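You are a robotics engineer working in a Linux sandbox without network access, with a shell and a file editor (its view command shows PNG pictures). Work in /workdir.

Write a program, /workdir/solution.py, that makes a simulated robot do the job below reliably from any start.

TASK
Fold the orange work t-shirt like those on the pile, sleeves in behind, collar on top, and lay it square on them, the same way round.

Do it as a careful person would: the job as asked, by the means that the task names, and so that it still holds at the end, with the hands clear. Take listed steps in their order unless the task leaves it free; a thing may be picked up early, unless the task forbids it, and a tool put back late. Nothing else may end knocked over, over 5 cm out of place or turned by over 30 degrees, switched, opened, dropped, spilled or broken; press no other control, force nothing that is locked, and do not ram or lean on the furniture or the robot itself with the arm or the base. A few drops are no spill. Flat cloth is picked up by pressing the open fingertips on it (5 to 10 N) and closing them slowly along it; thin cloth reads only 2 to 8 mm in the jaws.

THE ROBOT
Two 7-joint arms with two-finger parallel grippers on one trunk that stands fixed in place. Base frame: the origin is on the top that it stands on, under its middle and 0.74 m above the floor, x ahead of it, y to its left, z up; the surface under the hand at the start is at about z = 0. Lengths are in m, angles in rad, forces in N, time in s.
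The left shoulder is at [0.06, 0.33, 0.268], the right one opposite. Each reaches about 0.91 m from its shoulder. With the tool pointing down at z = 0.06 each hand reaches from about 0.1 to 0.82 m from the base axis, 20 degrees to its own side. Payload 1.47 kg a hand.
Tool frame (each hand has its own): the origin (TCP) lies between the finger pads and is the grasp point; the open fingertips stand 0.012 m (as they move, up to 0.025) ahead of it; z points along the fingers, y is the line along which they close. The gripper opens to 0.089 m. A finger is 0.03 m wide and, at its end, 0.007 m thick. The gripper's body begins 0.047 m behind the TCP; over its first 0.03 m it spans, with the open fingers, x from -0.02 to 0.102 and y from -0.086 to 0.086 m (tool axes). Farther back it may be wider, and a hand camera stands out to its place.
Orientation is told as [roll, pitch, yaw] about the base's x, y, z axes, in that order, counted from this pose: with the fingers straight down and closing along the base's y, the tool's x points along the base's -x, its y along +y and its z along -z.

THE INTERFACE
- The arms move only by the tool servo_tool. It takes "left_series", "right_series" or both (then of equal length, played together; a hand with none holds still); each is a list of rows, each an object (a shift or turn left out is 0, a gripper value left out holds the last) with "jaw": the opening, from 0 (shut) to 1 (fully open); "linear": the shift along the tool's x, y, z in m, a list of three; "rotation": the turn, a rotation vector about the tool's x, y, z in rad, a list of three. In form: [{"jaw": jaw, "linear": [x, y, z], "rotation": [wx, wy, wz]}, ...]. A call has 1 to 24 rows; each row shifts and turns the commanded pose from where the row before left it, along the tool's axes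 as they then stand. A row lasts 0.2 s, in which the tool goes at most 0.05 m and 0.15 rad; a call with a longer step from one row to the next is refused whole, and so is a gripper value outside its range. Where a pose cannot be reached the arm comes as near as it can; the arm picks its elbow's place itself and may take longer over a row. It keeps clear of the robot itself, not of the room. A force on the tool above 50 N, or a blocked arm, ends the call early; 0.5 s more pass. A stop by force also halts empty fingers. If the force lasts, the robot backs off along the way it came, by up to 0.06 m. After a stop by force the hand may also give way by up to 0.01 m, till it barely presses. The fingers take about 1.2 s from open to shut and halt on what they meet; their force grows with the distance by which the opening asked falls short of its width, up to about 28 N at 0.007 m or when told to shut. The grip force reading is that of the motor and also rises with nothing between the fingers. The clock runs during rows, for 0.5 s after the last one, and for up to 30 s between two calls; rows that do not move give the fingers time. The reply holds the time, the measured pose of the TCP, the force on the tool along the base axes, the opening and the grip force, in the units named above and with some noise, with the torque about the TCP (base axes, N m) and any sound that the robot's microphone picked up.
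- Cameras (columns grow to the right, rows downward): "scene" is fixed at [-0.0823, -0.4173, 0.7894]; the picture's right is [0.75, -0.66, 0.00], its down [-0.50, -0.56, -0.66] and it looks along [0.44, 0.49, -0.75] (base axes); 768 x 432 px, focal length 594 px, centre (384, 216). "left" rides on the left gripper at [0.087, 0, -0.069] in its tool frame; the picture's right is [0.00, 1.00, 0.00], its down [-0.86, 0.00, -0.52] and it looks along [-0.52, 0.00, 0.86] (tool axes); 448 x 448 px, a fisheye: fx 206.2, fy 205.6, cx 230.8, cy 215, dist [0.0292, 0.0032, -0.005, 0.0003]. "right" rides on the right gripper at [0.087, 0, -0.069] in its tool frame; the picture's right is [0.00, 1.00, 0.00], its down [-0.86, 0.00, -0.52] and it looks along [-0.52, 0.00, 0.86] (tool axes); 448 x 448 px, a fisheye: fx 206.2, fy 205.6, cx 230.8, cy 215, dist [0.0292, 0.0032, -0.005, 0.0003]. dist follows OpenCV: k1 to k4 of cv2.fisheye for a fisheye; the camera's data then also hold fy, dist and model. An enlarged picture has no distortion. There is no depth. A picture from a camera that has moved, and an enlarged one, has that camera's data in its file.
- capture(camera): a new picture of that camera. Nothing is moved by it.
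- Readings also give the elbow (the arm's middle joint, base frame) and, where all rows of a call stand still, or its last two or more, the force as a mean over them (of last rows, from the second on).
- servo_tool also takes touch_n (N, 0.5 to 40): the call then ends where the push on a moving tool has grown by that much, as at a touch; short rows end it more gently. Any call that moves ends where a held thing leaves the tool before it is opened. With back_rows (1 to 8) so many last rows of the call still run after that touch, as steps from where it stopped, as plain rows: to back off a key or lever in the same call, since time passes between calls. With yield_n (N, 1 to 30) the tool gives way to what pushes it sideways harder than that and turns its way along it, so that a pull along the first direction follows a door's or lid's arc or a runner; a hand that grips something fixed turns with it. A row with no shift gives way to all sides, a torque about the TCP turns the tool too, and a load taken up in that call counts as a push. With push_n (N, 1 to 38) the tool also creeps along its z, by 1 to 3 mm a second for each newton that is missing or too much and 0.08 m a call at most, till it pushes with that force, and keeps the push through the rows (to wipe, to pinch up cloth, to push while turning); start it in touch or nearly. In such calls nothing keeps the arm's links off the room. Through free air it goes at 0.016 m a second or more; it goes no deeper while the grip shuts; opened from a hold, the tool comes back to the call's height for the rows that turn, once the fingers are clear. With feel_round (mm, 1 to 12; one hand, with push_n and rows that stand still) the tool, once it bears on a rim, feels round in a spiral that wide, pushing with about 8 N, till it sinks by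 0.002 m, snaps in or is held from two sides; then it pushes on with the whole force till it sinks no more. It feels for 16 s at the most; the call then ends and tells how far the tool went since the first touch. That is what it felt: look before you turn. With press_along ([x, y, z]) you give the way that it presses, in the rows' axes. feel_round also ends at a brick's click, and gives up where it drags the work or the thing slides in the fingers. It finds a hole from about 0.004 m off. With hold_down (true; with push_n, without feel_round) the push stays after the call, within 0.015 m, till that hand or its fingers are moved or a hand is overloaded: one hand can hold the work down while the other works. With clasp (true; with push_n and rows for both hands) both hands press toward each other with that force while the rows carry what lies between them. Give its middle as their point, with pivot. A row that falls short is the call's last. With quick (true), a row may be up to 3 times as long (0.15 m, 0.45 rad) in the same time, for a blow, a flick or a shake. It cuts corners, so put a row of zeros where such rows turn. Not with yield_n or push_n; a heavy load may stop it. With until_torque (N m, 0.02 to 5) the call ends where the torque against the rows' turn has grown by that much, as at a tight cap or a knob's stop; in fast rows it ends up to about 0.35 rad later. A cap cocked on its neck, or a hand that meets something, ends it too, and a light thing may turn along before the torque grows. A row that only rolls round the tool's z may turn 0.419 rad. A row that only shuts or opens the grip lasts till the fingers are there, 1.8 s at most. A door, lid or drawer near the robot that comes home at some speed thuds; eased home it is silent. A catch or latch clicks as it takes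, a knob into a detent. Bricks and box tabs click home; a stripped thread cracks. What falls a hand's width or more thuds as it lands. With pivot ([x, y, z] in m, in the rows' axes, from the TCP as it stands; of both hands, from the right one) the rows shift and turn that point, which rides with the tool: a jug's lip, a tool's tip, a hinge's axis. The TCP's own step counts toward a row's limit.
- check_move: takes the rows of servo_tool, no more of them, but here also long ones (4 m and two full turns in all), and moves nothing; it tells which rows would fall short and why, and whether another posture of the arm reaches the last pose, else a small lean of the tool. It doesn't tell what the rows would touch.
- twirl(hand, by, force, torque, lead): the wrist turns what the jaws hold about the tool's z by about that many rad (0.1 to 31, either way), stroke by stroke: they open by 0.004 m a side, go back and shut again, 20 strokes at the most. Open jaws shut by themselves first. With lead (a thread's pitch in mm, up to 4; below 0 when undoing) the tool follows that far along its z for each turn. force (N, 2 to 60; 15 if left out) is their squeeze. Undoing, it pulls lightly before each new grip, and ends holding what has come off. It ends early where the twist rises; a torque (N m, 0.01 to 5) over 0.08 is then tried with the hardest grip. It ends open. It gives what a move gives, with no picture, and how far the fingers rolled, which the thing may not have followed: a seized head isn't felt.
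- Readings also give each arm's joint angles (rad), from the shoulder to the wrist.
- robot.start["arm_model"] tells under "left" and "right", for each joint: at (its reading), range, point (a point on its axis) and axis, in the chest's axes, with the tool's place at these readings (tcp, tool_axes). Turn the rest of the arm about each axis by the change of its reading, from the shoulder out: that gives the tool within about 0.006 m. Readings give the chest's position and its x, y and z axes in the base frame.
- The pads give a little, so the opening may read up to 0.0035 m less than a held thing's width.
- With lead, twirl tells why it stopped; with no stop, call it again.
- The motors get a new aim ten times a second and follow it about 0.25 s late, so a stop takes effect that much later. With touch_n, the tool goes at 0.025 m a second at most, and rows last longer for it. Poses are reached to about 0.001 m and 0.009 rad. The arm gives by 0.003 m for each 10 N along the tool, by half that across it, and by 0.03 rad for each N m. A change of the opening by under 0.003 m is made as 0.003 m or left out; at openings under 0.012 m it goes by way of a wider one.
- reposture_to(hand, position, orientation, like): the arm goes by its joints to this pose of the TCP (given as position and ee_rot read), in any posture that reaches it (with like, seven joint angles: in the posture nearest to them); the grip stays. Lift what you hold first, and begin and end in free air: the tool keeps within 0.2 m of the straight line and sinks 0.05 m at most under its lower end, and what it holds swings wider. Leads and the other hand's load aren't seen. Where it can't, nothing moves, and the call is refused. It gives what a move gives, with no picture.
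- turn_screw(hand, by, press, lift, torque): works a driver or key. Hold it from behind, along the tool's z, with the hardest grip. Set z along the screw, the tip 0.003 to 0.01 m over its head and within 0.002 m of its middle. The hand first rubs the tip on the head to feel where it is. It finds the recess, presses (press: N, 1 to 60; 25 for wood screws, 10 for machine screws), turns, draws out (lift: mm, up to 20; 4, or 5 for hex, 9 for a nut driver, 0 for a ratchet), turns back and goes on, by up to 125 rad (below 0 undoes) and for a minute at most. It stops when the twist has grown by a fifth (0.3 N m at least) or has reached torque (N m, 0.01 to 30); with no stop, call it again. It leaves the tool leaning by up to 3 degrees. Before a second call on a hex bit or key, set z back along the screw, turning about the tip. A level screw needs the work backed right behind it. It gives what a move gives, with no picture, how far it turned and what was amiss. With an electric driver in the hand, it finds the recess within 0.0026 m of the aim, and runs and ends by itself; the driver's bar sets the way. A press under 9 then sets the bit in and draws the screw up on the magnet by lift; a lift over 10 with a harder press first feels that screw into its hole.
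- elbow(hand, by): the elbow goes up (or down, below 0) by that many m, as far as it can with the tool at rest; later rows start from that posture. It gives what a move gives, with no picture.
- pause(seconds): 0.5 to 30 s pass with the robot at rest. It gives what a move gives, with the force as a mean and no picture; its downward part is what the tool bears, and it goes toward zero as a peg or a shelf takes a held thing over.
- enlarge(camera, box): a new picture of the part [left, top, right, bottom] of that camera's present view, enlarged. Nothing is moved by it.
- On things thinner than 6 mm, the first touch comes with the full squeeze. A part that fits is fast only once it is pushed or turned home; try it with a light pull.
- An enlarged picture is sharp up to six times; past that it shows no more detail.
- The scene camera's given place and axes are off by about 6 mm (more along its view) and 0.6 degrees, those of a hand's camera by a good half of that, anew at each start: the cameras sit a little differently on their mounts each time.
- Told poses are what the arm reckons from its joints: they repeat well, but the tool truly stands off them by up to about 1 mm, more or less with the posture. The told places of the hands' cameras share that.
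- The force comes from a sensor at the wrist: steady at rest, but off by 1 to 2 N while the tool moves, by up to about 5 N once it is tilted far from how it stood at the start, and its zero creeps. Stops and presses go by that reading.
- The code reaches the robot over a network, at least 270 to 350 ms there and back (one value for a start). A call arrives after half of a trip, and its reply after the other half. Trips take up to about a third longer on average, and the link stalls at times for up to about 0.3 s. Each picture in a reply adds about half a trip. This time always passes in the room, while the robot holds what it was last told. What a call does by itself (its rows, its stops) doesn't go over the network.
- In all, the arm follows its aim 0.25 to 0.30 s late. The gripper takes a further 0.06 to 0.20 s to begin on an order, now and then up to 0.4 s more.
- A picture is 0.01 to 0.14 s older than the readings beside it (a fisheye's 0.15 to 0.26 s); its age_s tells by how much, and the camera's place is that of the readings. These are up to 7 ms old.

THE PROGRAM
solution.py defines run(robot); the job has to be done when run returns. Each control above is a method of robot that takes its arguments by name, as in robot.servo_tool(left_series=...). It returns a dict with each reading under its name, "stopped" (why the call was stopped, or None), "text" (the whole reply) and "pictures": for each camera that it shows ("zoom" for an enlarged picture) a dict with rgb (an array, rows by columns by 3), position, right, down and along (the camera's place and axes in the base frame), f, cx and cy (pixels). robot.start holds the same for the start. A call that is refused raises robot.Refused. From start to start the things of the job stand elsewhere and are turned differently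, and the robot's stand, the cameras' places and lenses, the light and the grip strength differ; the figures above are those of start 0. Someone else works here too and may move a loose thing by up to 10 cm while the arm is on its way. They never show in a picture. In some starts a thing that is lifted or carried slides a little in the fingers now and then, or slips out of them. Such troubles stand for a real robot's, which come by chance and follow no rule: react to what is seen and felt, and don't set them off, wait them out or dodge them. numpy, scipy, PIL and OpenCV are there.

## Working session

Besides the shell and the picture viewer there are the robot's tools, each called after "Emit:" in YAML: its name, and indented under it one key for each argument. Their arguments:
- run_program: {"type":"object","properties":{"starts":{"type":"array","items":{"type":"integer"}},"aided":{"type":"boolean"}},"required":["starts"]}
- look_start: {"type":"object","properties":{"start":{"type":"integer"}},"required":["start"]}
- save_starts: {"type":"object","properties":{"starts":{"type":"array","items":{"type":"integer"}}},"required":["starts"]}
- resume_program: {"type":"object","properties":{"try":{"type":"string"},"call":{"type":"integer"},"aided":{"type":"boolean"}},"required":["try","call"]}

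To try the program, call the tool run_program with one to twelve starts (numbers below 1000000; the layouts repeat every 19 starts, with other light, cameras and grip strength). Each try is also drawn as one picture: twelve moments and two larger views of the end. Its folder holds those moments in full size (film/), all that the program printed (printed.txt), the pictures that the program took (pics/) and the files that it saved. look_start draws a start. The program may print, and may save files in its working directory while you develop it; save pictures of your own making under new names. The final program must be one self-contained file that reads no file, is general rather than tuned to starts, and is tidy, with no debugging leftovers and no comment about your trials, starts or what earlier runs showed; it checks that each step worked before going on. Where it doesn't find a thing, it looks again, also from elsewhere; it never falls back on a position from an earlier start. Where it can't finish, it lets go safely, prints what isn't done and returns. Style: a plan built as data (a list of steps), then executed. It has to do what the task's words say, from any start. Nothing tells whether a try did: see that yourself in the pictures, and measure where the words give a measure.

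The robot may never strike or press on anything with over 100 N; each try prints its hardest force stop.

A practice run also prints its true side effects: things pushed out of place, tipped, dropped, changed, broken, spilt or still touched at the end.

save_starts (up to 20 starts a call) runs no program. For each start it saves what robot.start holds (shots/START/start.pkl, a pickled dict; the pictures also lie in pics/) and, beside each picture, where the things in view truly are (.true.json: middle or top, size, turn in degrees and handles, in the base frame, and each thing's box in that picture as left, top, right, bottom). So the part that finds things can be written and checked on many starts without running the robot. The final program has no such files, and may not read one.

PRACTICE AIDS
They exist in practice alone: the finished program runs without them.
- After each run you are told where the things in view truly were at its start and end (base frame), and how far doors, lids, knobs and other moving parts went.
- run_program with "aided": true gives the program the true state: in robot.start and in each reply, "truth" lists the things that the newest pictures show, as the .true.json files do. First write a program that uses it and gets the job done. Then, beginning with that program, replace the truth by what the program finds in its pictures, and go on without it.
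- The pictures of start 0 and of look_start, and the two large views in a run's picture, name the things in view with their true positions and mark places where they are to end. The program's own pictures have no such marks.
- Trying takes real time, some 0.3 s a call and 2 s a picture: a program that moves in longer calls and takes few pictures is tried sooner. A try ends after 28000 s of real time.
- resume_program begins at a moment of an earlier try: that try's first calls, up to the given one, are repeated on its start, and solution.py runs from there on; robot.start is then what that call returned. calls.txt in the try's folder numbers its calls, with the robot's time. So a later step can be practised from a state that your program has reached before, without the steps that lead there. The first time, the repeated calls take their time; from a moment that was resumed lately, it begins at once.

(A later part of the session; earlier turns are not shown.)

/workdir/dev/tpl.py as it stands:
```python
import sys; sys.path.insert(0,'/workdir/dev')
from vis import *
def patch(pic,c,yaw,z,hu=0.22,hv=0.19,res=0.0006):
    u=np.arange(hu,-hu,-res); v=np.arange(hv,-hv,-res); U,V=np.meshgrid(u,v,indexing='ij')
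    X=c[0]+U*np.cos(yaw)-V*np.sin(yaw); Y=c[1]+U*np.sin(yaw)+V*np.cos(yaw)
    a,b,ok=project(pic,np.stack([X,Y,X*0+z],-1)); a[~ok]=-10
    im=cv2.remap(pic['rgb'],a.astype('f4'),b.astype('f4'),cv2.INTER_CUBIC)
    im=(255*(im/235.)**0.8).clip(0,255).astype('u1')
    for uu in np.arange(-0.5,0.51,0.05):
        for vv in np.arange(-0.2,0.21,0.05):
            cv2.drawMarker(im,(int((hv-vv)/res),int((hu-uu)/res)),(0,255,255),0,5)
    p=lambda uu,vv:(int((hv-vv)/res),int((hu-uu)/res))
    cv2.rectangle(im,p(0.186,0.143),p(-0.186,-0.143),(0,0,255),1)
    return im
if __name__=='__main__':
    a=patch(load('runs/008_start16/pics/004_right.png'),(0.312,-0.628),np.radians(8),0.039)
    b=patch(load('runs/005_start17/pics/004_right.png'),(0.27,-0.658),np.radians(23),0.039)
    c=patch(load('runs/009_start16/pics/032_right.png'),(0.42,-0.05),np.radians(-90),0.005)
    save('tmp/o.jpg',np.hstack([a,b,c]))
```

View /workdir/tmp/a.jpg

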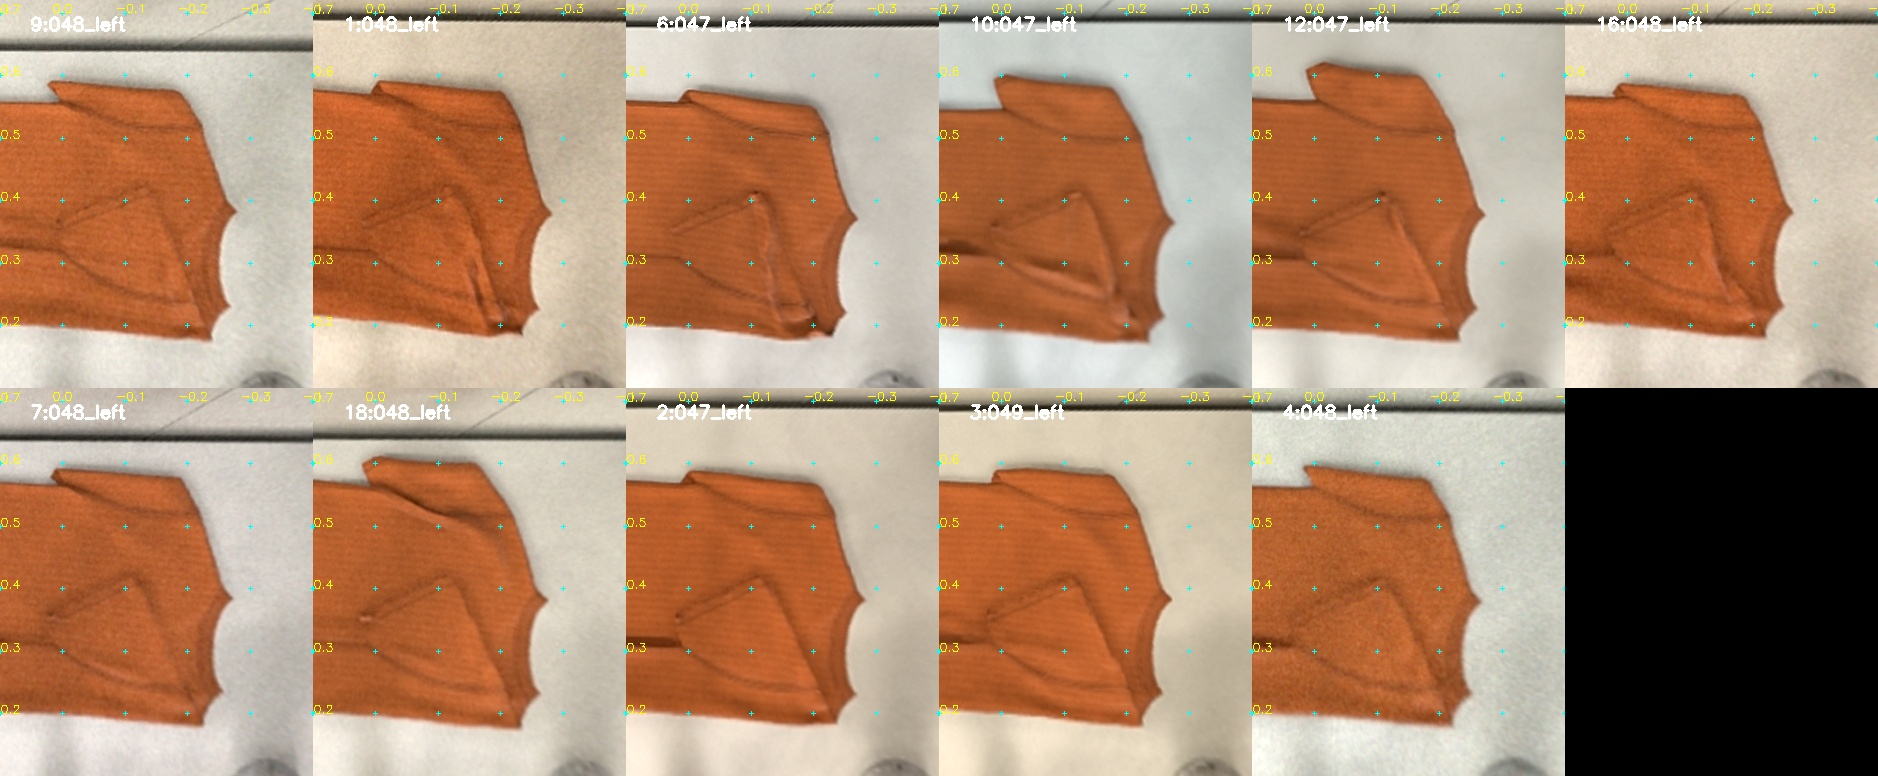

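View /workdir/tmp/b.jpg

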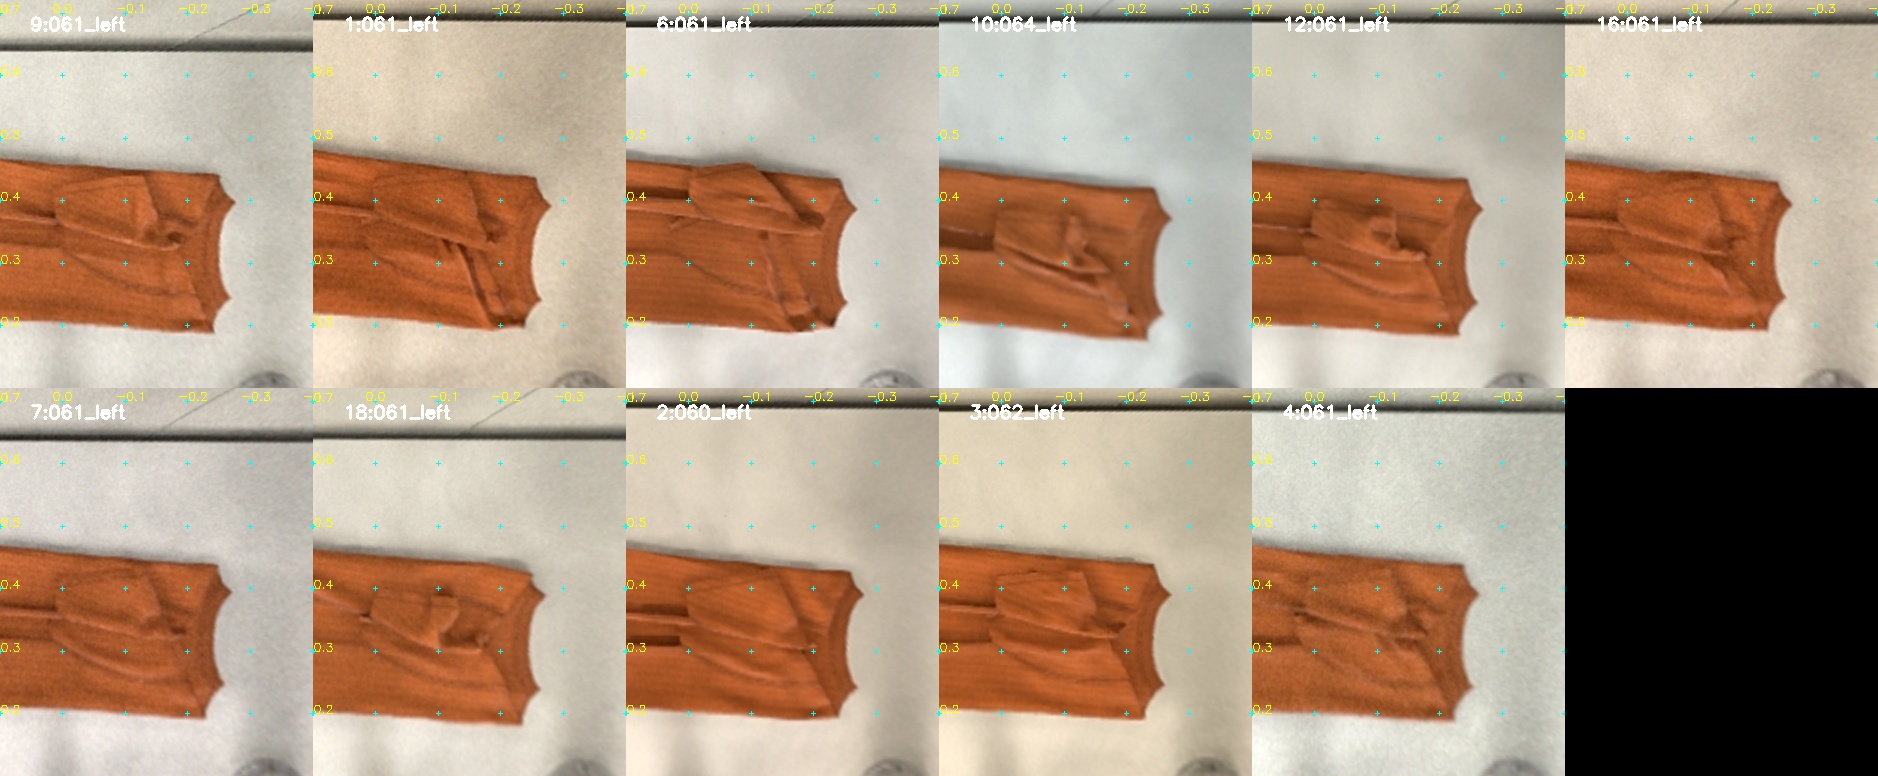

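View /workdir/tmp/o.jpg

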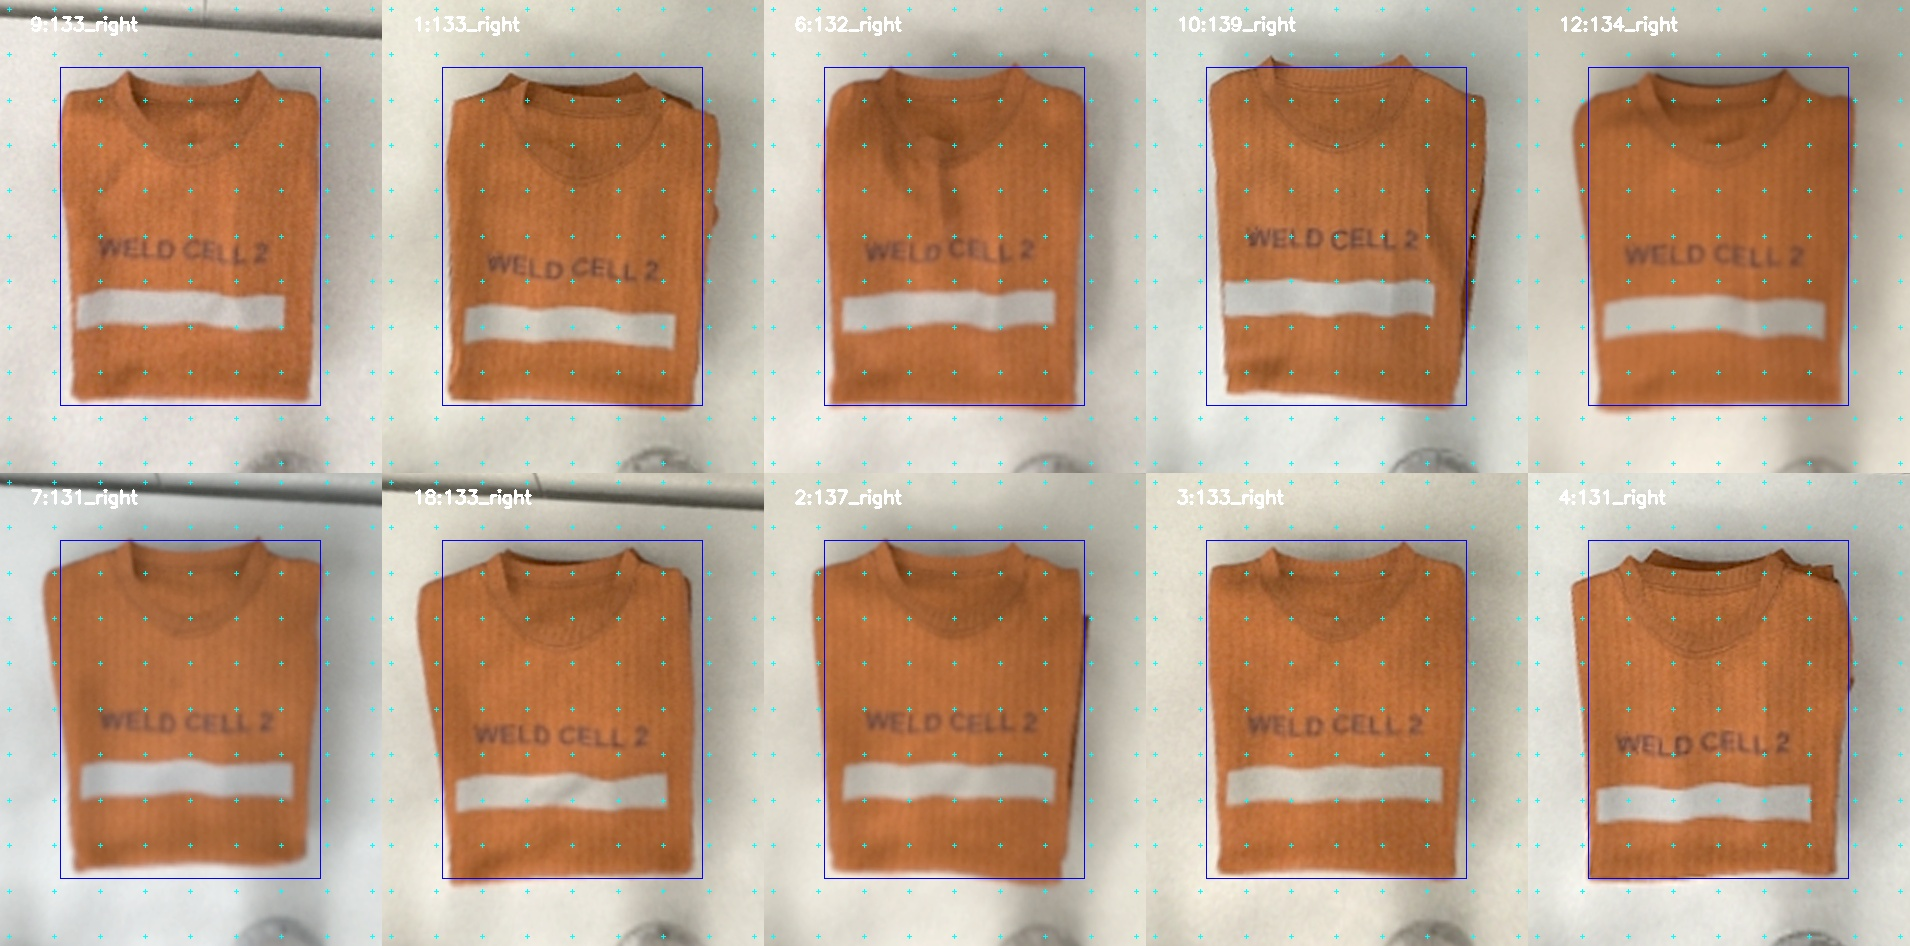

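```bash
cd /workdir; grep -v '^    ' runs/032_start15/log.txt | cut -c1-170 | head -40; echo; grep -A2 'fold_in_half\|press_and_shut' runs/032_start16/log.txt | cut -c1-200 | tail -75; python3 dev/sel.py top:0.1,0.72,-0.4,0.56,0.0016 032 3 left 'lies_open' 0 15 9 3; cp tmp/o.jpg tmp/a.jpg; python3 dev/sel.py raw 032 4 left,right 'fold_in_half|lies_folded' 0,1,2,3,4,5,6,7 16
```

```text
== spread_out:585/_run_code:88 t=5.1 real 6 
PIC left 0 spread_out:586/_run_code:88 | [([0.265, -0.651, 0.029], 4.0), ([0.268, -0.643, 0.009], 2.0)] | [([[0.422, 0.057, 0.002], [0.029, -0.18, 0.002], [0.455, -0.371,
== spread_out:590/_run_code:88 t=7.5 real 14 
== pinch:479/spread_out:591 t=10.6 real 18 
PIC right 0 pinch:482/spread_out:591 | [([0.265, -0.651, 0.029], 4.0), ([0.268, -0.643, 0.009], 2.0)] | [([[0.422, 0.057, 0.002], [0.029, -0.18, 0.002], [0.455, -0.371, 0
== press_and_shut:501/pinch:486 t=12.8 real 48 
== press_and_shut:508/pinch:486 t=16.9 real 199 
PINCH {'right': ([0.413, -0.238], 'fix 0.001', None)}
== spread_out:592/_run_code:88 t=19.8 real 331 
PIC left 1 spread_out:594/_run_code:88 | [] | [([[0.359, 0.131, 0.002], [0.192, -0.293, 0.002], [0.556, -0.198, 0.199], [0.308, -0.085, 0.061]], [0.512, -0.084, 0.116], 0
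== pinch:479/spread_out:597 t=23.7 real 443 
PIC left 2 pinch:482/spread_out:597 | [] | [([[0.359, 0.131, 0.002], [0.192, -0.293, 0.002], [0.558, -0.198, 0.2], [0.308, -0.085, 0.061]], [0.513, -0.085, 0.115], 0.331,
== press_and_shut:501/pinch:486 t=26.0 real 501 
== press_and_shut:508/pinch:486 t=30.3 real 626 
PINCH {'left': ([0.207, -0.163], 'fix 0.002', None)}
== spread_out:605/_run_code:88 t=35.4 real 811 
== spread_out:607/_run_code:88 t=39.0 real 894 
== spread_out:607/_run_code:88 t=42.6 real 974 
== let_go:367/spread_out:609 t=46.8 real 1040 
== lies_open:613/_run_code:88 t=49.0 real 1042 
PIC left 3 lies_open:613/_run_code:88 | [([0.265, -0.651, 0.029], 4.0), ([0.268, -0.643, 0.009], 2.0)] | [([[0.587, 0.423, 0.002], [0.362, 0.397, 0.001], [0.278, -0.164, 
== lies_open:613/_run_code:88 t=54.8 real 1053 
PIC left 4 lies_open:613/_run_code:88 | [([0.265, -0.651, 0.029], 4.0), ([0.268, -0.643, 0.009], 2.0)] | [([[0.587, 0.423, 0.002], [0.362, 0.397, 0.001], [0.278, -0.164, 
CAMERA left [-0.00686853  0.00294089] -0.0002561343047891018
== lies_open:613/_run_code:88 t=60.6 real 1063 
PIC left 5 lies_open:613/_run_code:88 | [([0.265, -0.651, 0.029], 4.0), ([0.268, -0.643, 0.009], 2.0)] | [([[0.587, 0.423, 0.002], [0.362, 0.397, 0.001], [0.278, -0.164, 
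SEEN see_front [0.372, 0.015] -89.0 deg box [-0.427, -0.225] [0.262, 0.235]
== stand_back:570/_run_code:88 t=62.3 real 1067 
== stand_back:574/_run_code:88 t=65.8 real 1071 
== lies_open:613/_run_code:88 t=68.3 real 1075 
PIC left 6 lies_open:613/_run_code:88 | [([0.265, -0.651, 0.029], 4.0), ([0.268, -0.643, 0.009], 2.0)] | [([[0.587, 0.423, 0.002], [0.362, 0.397, 0.001], [0.278, -0.164, 
SEEN see_front [0.371, 0.015] -88.9 deg box [-0.428, -0.225] [0.261, 0.236]
REPOSTURE right [-0.836, -0.689, 0.3, 1.983, 0.0, 1.639, -0.536] -> [-1.08, -0.398, 0.428, 2.014, 0.162, 1.494, -0.698] [0.3797, -0.5203, 0.3602] None
== spread_out:585/_run_code:88 t=73.2 real 1083 
PIC left 7 spread_out:586/_run_code:88 | [([0.265, -0.651, 0.029], 4.0), ([0.268, -0.643, 0.009], 2.0)] | [([[0.587, 0.423, 0.002], [0.362, 0.397, 0.001], [0.278, -0.164,
== spread_out:586/_run_code:88 t=75.3 real 1087 
PIC left 8 spread_out:586/_run_code:88 | [([0.265, -0.651, 0.029], 4.0), ([0.268, -0.643, 0.009], 2.0)] | [([[0.587, 0.423, 0.002], [0.362, 0.397, 0.001], [0.278, -0.164,
== spread_out:586/_run_code:88 t=78.5 real 1092 
PIC left 9 spread_out:586/_run_code:88 | [([0.265, -0.651, 0.029], 4.0), ([0.268, -0.643, 0.009], 2.0)] | [([[0.587, 0.423, 0.002], [0.362, 0.397, 0.001], [0.278, -0.164,
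== stand_back:570/_run_code:88 t=81.0 real 1097 

== press_and_shut:501/pinch:486 t=14.2 real 52 
    r [0.3983, -0.1823, 0.0265] F [-2.2, -0.8, 9.3] M [-0.03, 0.08, 0.02] w 0.0408 1.2 q [-0.22, 0.13, 0.61, 2.62, -0.18, 0.43, 0.23]
== press_and_shut:508/pinch:486 t=17.9 real 179 
    r [0.3978, -0.1824, 0.0536] F [-0.1, -0.1, 0.0] M [-0.01, -0.03, 0.0] w 0.004 16.7 q [-0.24, 0.02, 0.65, 2.62, -0.02, 0.52, 0.12]
PINCH {'right': ([0.398, -0.182], 'fix -0.004', None)}
--
== press_and_shut:501/pinch:486 t=27.8 real 730 
    l [0.1813, -0.1179, 0.0267] F [-0.7, 1.3, 7.1] M [0.08, 0.05, 0.0] w 0.0404 1.0 q [0.94, 0.36, 0.36, 2.26, -0.24, 0.55, 1.27]
== press_and_shut:508/pinch:486 t=32.1 real 901 
    l [0.1811, -0.1171, 0.0529] F [0.2, -0.3, 0.1] M [0.03, -0.01, -0.01] w 0.004 28.1 q [0.92, 0.29, 0.39, 2.26, -0.19, 0.61, 1.24]
PINCH {'left': ([0.181, -0.118], 'fix -0.001', None)}
--
== press_and_shut:501/pinch:486 t=70.6 real 1272 
    l [0.5033, 0.4174, 0.0251] F [-2.2, -0.4, 6.9] M [0.02, 0.14, 0.0] w 0.0504 1.7 q [0.3, 0.35, -0.47, 2.31, 0.3, 0.54, -1.94]
    r [0.5008, -0.1884, 0.0268] F [-0.8, -0.4, 4.2] M [0.0, 0.08, 0.0] w 0.0408 0.7 q [0.19, 0.33, 0.12, 2.28, -0.08, 0.53, 1.89]
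== press_and_shut:508/pinch:486 t=75.3 real 1368 
    l [0.5021, 0.4171, 0.0518] F [0.2, -0.4, -0.1] M [0.05, 0.04, -0.01] w 0.0036 28.7 q [0.31, 0.27, -0.5, 2.31, 0.24, 0.6, -1.9]
    r [0.4997, -0.1887, 0.0529] F [-0.4, 0.1, 0.0] M [0.0, -0.03, 0.02] w 0.0036 27.9 q [0.18, 0.27, 0.13, 2.27, -0.06, 0.61, 1.88]
--
== press_and_shut:501/pinch:486 t=102.9 real 1679 
    l [0.5562, 0.3849, 0.0265] F [-0.8, -0.3, 4.4] M [0.05, 0.13, 0.0] w 0.0404 0.6 q [-0.0, 0.42, -0.1, 2.13, 0.08, 0.59, -1.81]
    r [0.5587, -0.1554, 0.0276] F [-1.0, -1.0, 6.6] M [0.04, 0.15, 0.04] w 0.04 0.6 q [-0.32, 0.63, 0.7, 1.97, -0.58, 0.75, 2.37]
== press_and_shut:508/pinch:486 t=111.0 real 1826 
    l [0.5557, 0.3849, 0.0526] F [0.0, -0.3, 0.1] M [0.02, 0.04, 0.0] w 0.0036 8.0 q [0.0, 0.36, -0.11, 2.13, 0.06, 0.65, -1.79]
    r [0.5575, -0.1561, 0.0531] F [-0.6, 0.2, -0.3] M [0.0, -0.03, 0.01] w 0.004 9.3 q [-0.36, 0.58, 0.75, 1.98, -0.55, 0.79, 2.35]
--
== pinch:479/fold_in_half:680 t=127.3 real 1958 
    l [0.4033, -0.2295, 0.0897] F [0.0, -0.6, -0.2] M [0.11, 0.01, 0.01] w 0.05 0.0 q [0.68, 0.86, 0.52, 1.28, -0.43, 1.11, 1.16]
    r [0.2178, -0.2017, 0.0897] F [-0.2, 0.1, 0.0] M [-0.02, -0.02, 0.02] w 0.05 0.1 q [0.41, -0.76, 0.29, 3.06, 0.32, 0.91, 0.49]
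PIC left 10 pinch:482/fold_in_half:680 | [([0.312, -0.628, 0.029], 8.0), ([0.314, -0.616, 0.009], 5.0)] | [([[0.321, 0.432, 0.019], [0.409, 0.428, 0.016], [0.4, -0.119, 0.01], [0.393, -0.107, 0.009]],
PIC right 3 pinch:482/fold_in_half:680 | [([0.312, -0.628, 0.029], 8.0), ([0.314, -0.616, 0.009], 5.0)] | [([[0.321, 0.432, 0.019], [0.409, 0.428, 0.016], [0.4, -0.119, 0.01], [0.393, -0.107, 0.009]],
== press_and_shut:501/pinch:486 t=130.4 real 1983 
    l [0.4032, -0.2378, 0.0268] F [-0.6, 0.3, 5.7] M [0.25, 0.02, 0.01] w 0.0504 1.0 q [0.72, 0.97, 0.48, 1.26, -0.46, 1.02, 1.18]
    r [0.2185, -0.2054, 0.0265] F [-2.2, 0.5, 7.8] M [0.21, -0.06, 0.06] w 0.0508 1.9 q [0.43, -0.42, 0.29, 3.11, 0.39, 0.53, 0.42]
== press_and_shut:508/pinch:486 t=139.9 real 2202 
    l [0.4031, -0.2363, 0.0522] F [0.0, 0.0, -0.1] M [0.06, 0.05, 0.01] w 0.0032 3.2 q [0.71, 0.93, 0.48, 1.26, -0.44, 1.06, 1.17]
    r [0.2169, -0.2072, 0.0535] F [-0.1, 0.1, -0.1] M [0.01, -0.07, 0.0] w 0.0024 27.8 q [0.41, -0.59, 0.29, 3.1, 0.35, 0.72, 0.46]
== pinch:490/fold_in_half:680 t=142.4 real 2242 
    r [0.2176, -0.2016, 0.0701] F [0.0, -0.3, -0.2] M [0.07, -0.03, 0.0] w 0.0604 0.1 q [0.42, -0.68, 0.3, 3.09, 0.35, 0.8, 0.48]
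== press_and_shut:501/pinch:492 t=144.3 real 2275 
    r [0.2191, -0.2003, 0.0246] F [-2.7, 0.9, 9.3] M [0.01, -0.14, 0.05] w 0.0616 2.7 q [0.44, -0.4, 0.31, 3.11, 0.4, 0.5, 0.44]
== press_and_shut:508/pinch:492 t=149.0 real 2388 
    r [0.2174, -0.202, 0.0512] F [-0.1, 0.7, 0.2] M [-0.01, -0.12, 0.02] w 0.004 27.7 q [0.42, -0.57, 0.31, 3.1, 0.36, 0.69, 0.48]
PINCH {'left': ([0.403, -0.238], 'fix -0.007', [0.319, 0.092]), 'right': ([0.217, -0.207], 'fix -0.005', [0.305, -0.095])}
PIC left 11 _peek:872/fold_in_half:683 | [([0.314, -0.616, 0.009], 5.0), ([0.312, -0.628, 0.029], 8.0)] | [([[0.312, 0.396, 0.019], [0.4, 0.394, 0.015], [0.399, -0.152, 0.01], [0.389, -0.141, 0.01]], 
PIC right 4 _peek:872/fold_in_half:683 | [([0.314, -0.616, 0.009], 5.0), ([0.312, -0.628, 0.029], 8.0)] | [([[0.312, 0.396, 0.019], [0.4, 0.394, 0.015], [0.399, -0.152, 0.01], [0.389, -0.141, 0.01]], 
== fold_in_half:692/_run_code:88 t=152.1 real 2454 
    l [0.3981, -0.333, 0.0555] F [-2.0, 0.0, -0.2] M [0.13, 0.08, 0.0] w 0.0024 28.4 q [0.82, 1.1, 0.53, 1.01, -0.58, 0.94, 1.26]
    r [0.2058, -0.2982, 0.0549] F [1.6, 0.3, -0.1] M [-0.03, -0.14, 0.03] w 0.004 27.5 q [0.11, -0.56, 0.13, 3.07, 0.09, 0.95, 0.24]
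== fold_in_half:693/_run_code:88 t=155.6 real 2525 
    l [0.4271, 0.0111, 0.2415] F [0.0, -0.5, 0.1] M [0.04, 0.04, -0.01] w 0.0024 28.0 q [0.02, 0.12, 0.71, 1.89, -0.03, 1.22, 0.65]
    r [0.233, 0.0274, 0.2401] F [-0.2, -0.4, -0.4] M [0.01, -0.05, 0.02] w 0.004 28.2 q [0.36, -0.33, 0.69, 2.26, 0.22, 1.15, 1.01]
== fold_in_half:693/_run_code:88 t=159.1 real 2598 
    l [0.4543, 0.3321, 0.0436] F [-0.1, -0.5, 0.3] M [0.07, 0.06, -0.03] w 0.0024 28.3 q [-0.41, 0.2, 0.4, 2.39, -0.12, 0.72, 0.0]
    r [0.2584, 0.3292, 0.0431] F [-0.1, 0.2, 1.4] M [0.01, -0.08, 0.02] w 0.004 27.7 q [0.98, 1.07, 0.56, 1.06, -0.53, 1.14, 1.59]
PIC left 12 _peek:872/fold_in_half:694 | [] | [([[0.28, 0.299, 0.005], [0.362, 0.303, 0.01], [0.507, 0.16, 0.008], [0.402, 0.244, 0.023]], [0.364, 0.308, 0.033], 0.046, {'name': 'orange work t-shirt',
PIC right 5 _peek:872/fold_in_half:694 | [] | [([[0.28, 0.299, 0.005], [0.362, 0.303, 0.01], [0.507, 0.16, 0.008], [0.402, 0.244, 0.023]], [0.364, 0.308, 0.033], 0.046, {'name': 'orange work t-shirt',
== let_go:367/fold_in_half:695 t=165.7 real 2724 
    l [0.498, 0.3, 0.2617] F [0.2, -0.5, -0.1] M [0.08, 0.06, 0.0] w 0.0404 0.2 q [-0.38, -0.13, 0.43, 2.08, 0.06, 1.19, 0.02]
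    r [0.4199, -0.2513, 0.3009] F [-0.5, -0.1, -0.1] M [0.01, -0.08, 0.01] w 0.04 0.1 q [0.09, -0.38, 0.1, 2.2, 0.04, 1.31, 0.18]
```

View /workdir/tmp/a.jpg

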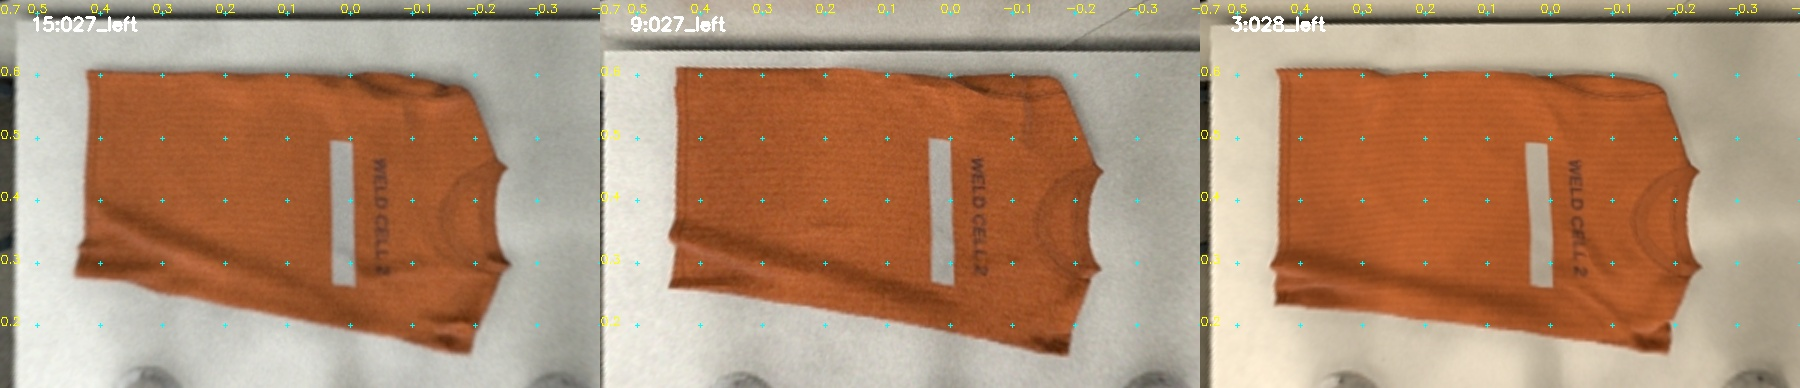

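View /workdir/tmp/o.jpg

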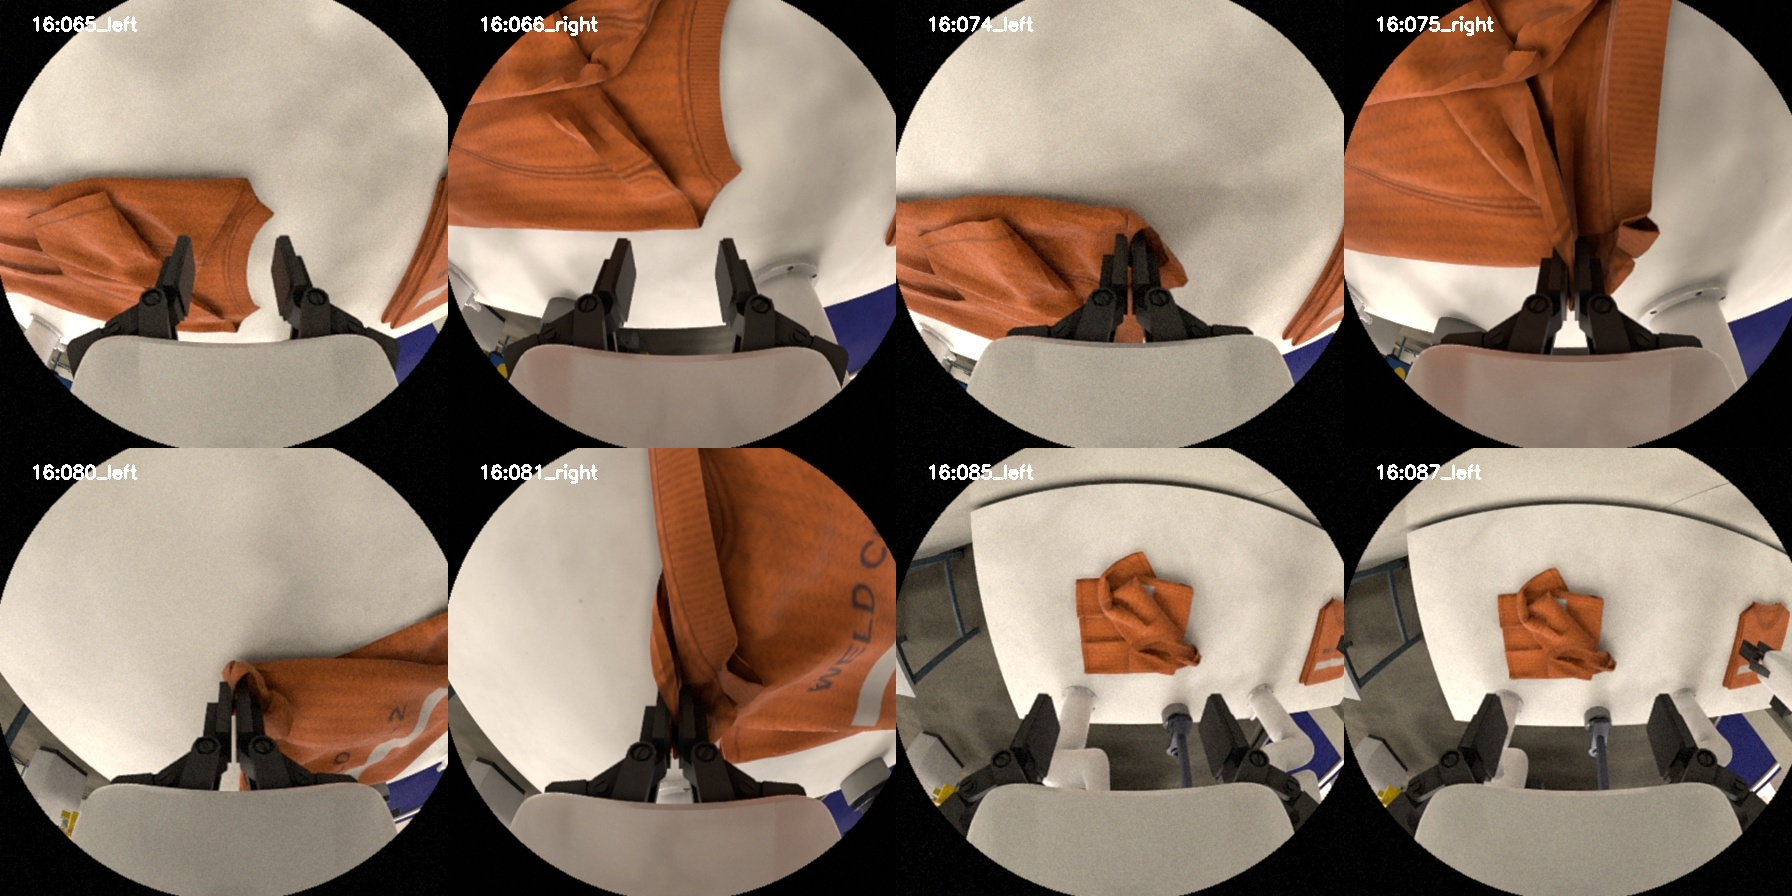

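View /workdir/runs/032_start16/film.png

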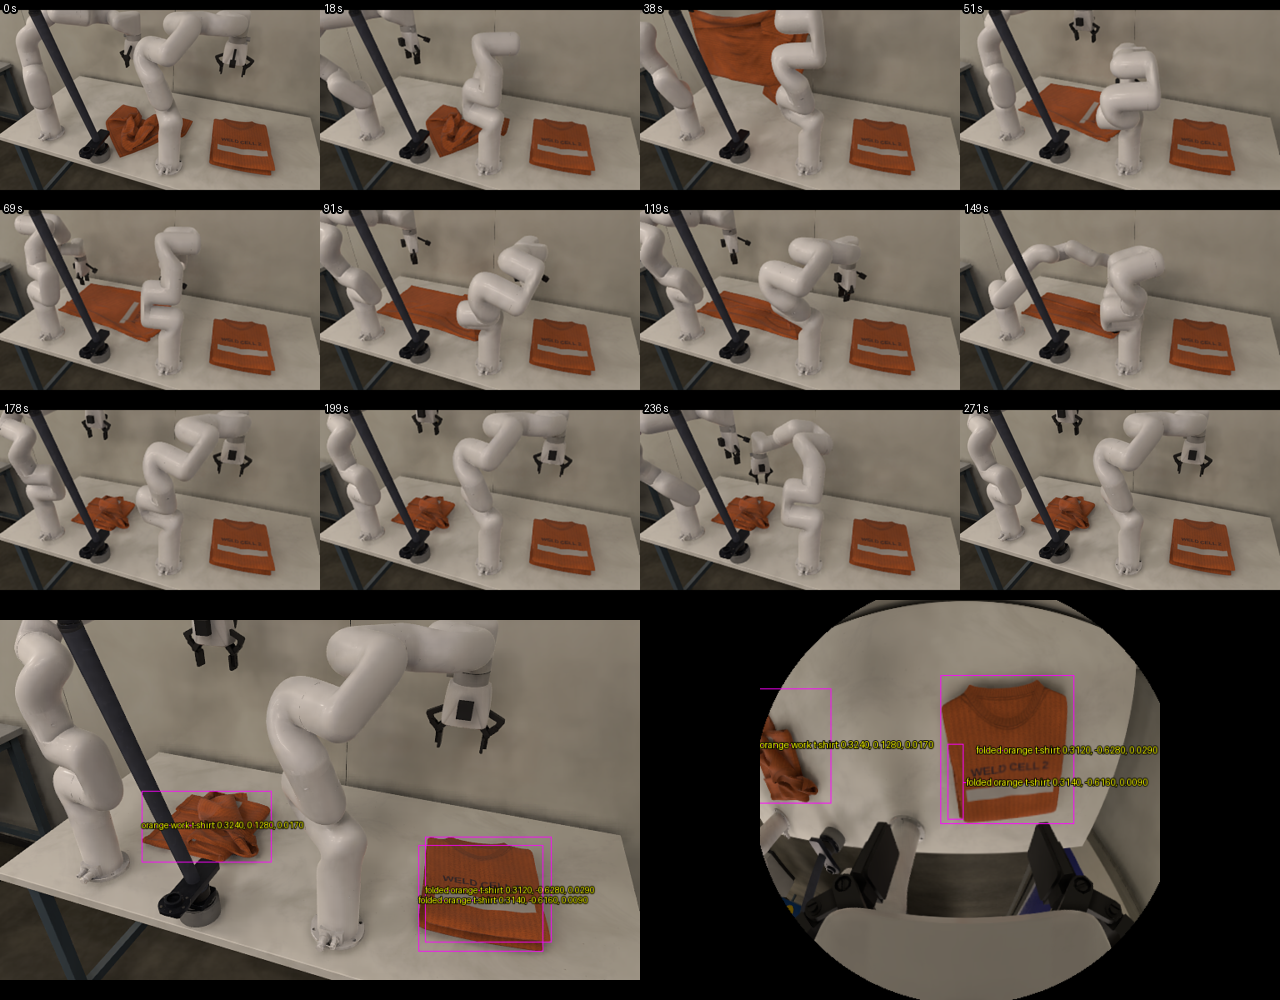

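```bash
cd /workdir; S="9 1 6 10 12 16 7 18 2 3 4"; python3 dev/sel.py raw 032 6 right '_peek.*fold_in_half' 1 $S; cp tmp/o.jpg tmp/a.jpg; python3 dev/sel.py top:0.12,0.6,-0.08,0.46,0.0014 032 6 left 'lies_folded' 0 $S; grep -A3 'let_go.*fold_in_half' runs/032_start16/log.txt | cut -c1-200; grep -n 'did not\|NOTE\|spread_out' runs/032_start16/log.txt | cut -c1-220 | tail -12; for s in $S; do grep -A2 'press_and_shut:508' runs/032_start$s/log.txt | grep -o '^    [lr] \| w 0.[0-9]*\|pinch:[0-9]*' | tr -d '\n' | sed 's/pinch:486/|/g;s/pinch:492/ R/g;s/  */ /g;s/w 0.00//g'; echo; done
```

```text
== let_go:367/fold_in_half:695 t=165.7 real 2724 
    l [0.498, 0.3, 0.2617] F [0.2, -0.5, -0.1] M [0.08, 0.06, 0.0] w 0.0404 0.2 q [-0.38, -0.13, 0.43, 2.08, 0.06, 1.19, 0.02]
    r [0.4199, -0.2513, 0.3009] F [-0.5, -0.1, -0.1] M [0.01, -0.08, 0.01] w 0.04 0.1 q [0.09, -0.38, 0.1, 2.2, 0.04, 1.31, 0.18]
== lies_folded:700/_run_code:88 t=167.8 real 2726 
178:== pinch:479/spread_out:591 t=208.2 real 2794 
180:NOTE right hand out of reach, approached as far as the arm can: row 15 (row 15: the arm would meet the other arm; short by 0.033 m and 0.035 rad)
198:== spread_out:585/_run_code:88 t=229.0 real 2823 
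201:PIC left 28 spread_out:586/_run_code:88 | [([0.312, -0.628, 0.029], 8.0), ([0.314, -0.616, 0.009], 5.0)] | [([[0.28, 0.298, 0.014], [0.36, 0.301, 0.014], [0.508, 0.161, 0.006], [0.348, 0.149, 0.035]], [0.267, 0.07, 0
202:== spread_out:590/_run_code:88 t=231.6 real 2827 
204:== pinch:479/spread_out:591 t=235.8 real 2833 
206:NOTE right hand out of reach, approached as far as the arm can: row 15 (row 15: the arm would meet the other arm; short by 0.034 m and 0.035 rad)
223:== spread_out:585/_run_code:88 t=250.8 real 2856 
226:PIC left 32 spread_out:586/_run_code:88 | [([0.312, -0.628, 0.029], 8.0), ([0.314, -0.616, 0.009], 5.0)] | [([[0.28, 0.298, 0.014], [0.36, 0.301, 0.014], [0.508, 0.161, 0.006], [0.348, 0.149, 0.035]], [0.267, 0.07, 0
227:== spread_out:590/_run_code:88 t=253.5 real 2861 
229:== pinch:479/spread_out:591 t=257.6 real 2867 
231:NOTE right hand out of reach, approached as far as the arm can: row 15 (row 15: the arm would meet the other arm; short by 0.035 m and 0.035 rad)
| r 36| l 39| l 45 r 45| l 33 r 36| l 27 r 45| l 81 r 81
| r 36| l 44| l 44 r 36| l 32 r 36| l 44 r 48| l 84 r 88
| r 4| l 4| l 36 r 36| l 36 r 4| l 32 r 36| l 79 r 86
| r 36| l 56| l 4 r 36| l 26 r 4 R l 4| l 23 r 43 R l 59| l 83 r 73
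| r 36| l 43| l 4 r 36| l 36 r 43| l 29 r 65| l 76 r 72
| r 4| l 4| l 36 r 36| l 36 r 4| l 32 r 24 R r 4
| r 36| l 4| l 36 r 44| l 4 r 36| l 32 r 48| l 68 r 76
| r 37| l 44| l 37 r 44| l 32 r 39| l 44 r 44| l 76 r 8
| r 35| l 43| l 35 r 39| l 39 r 39| l 23 r 59 R l 51| l 82 r 74
| r 36| l 45| l 45 r 39| l 36 r 39| l 27 r 63| l 81 r 81
| r 36| l 36| l 43 r 41| l 28 r 36| l 32 r 52| l 8 r 71
```

View /workdir/tmp/a.jpg

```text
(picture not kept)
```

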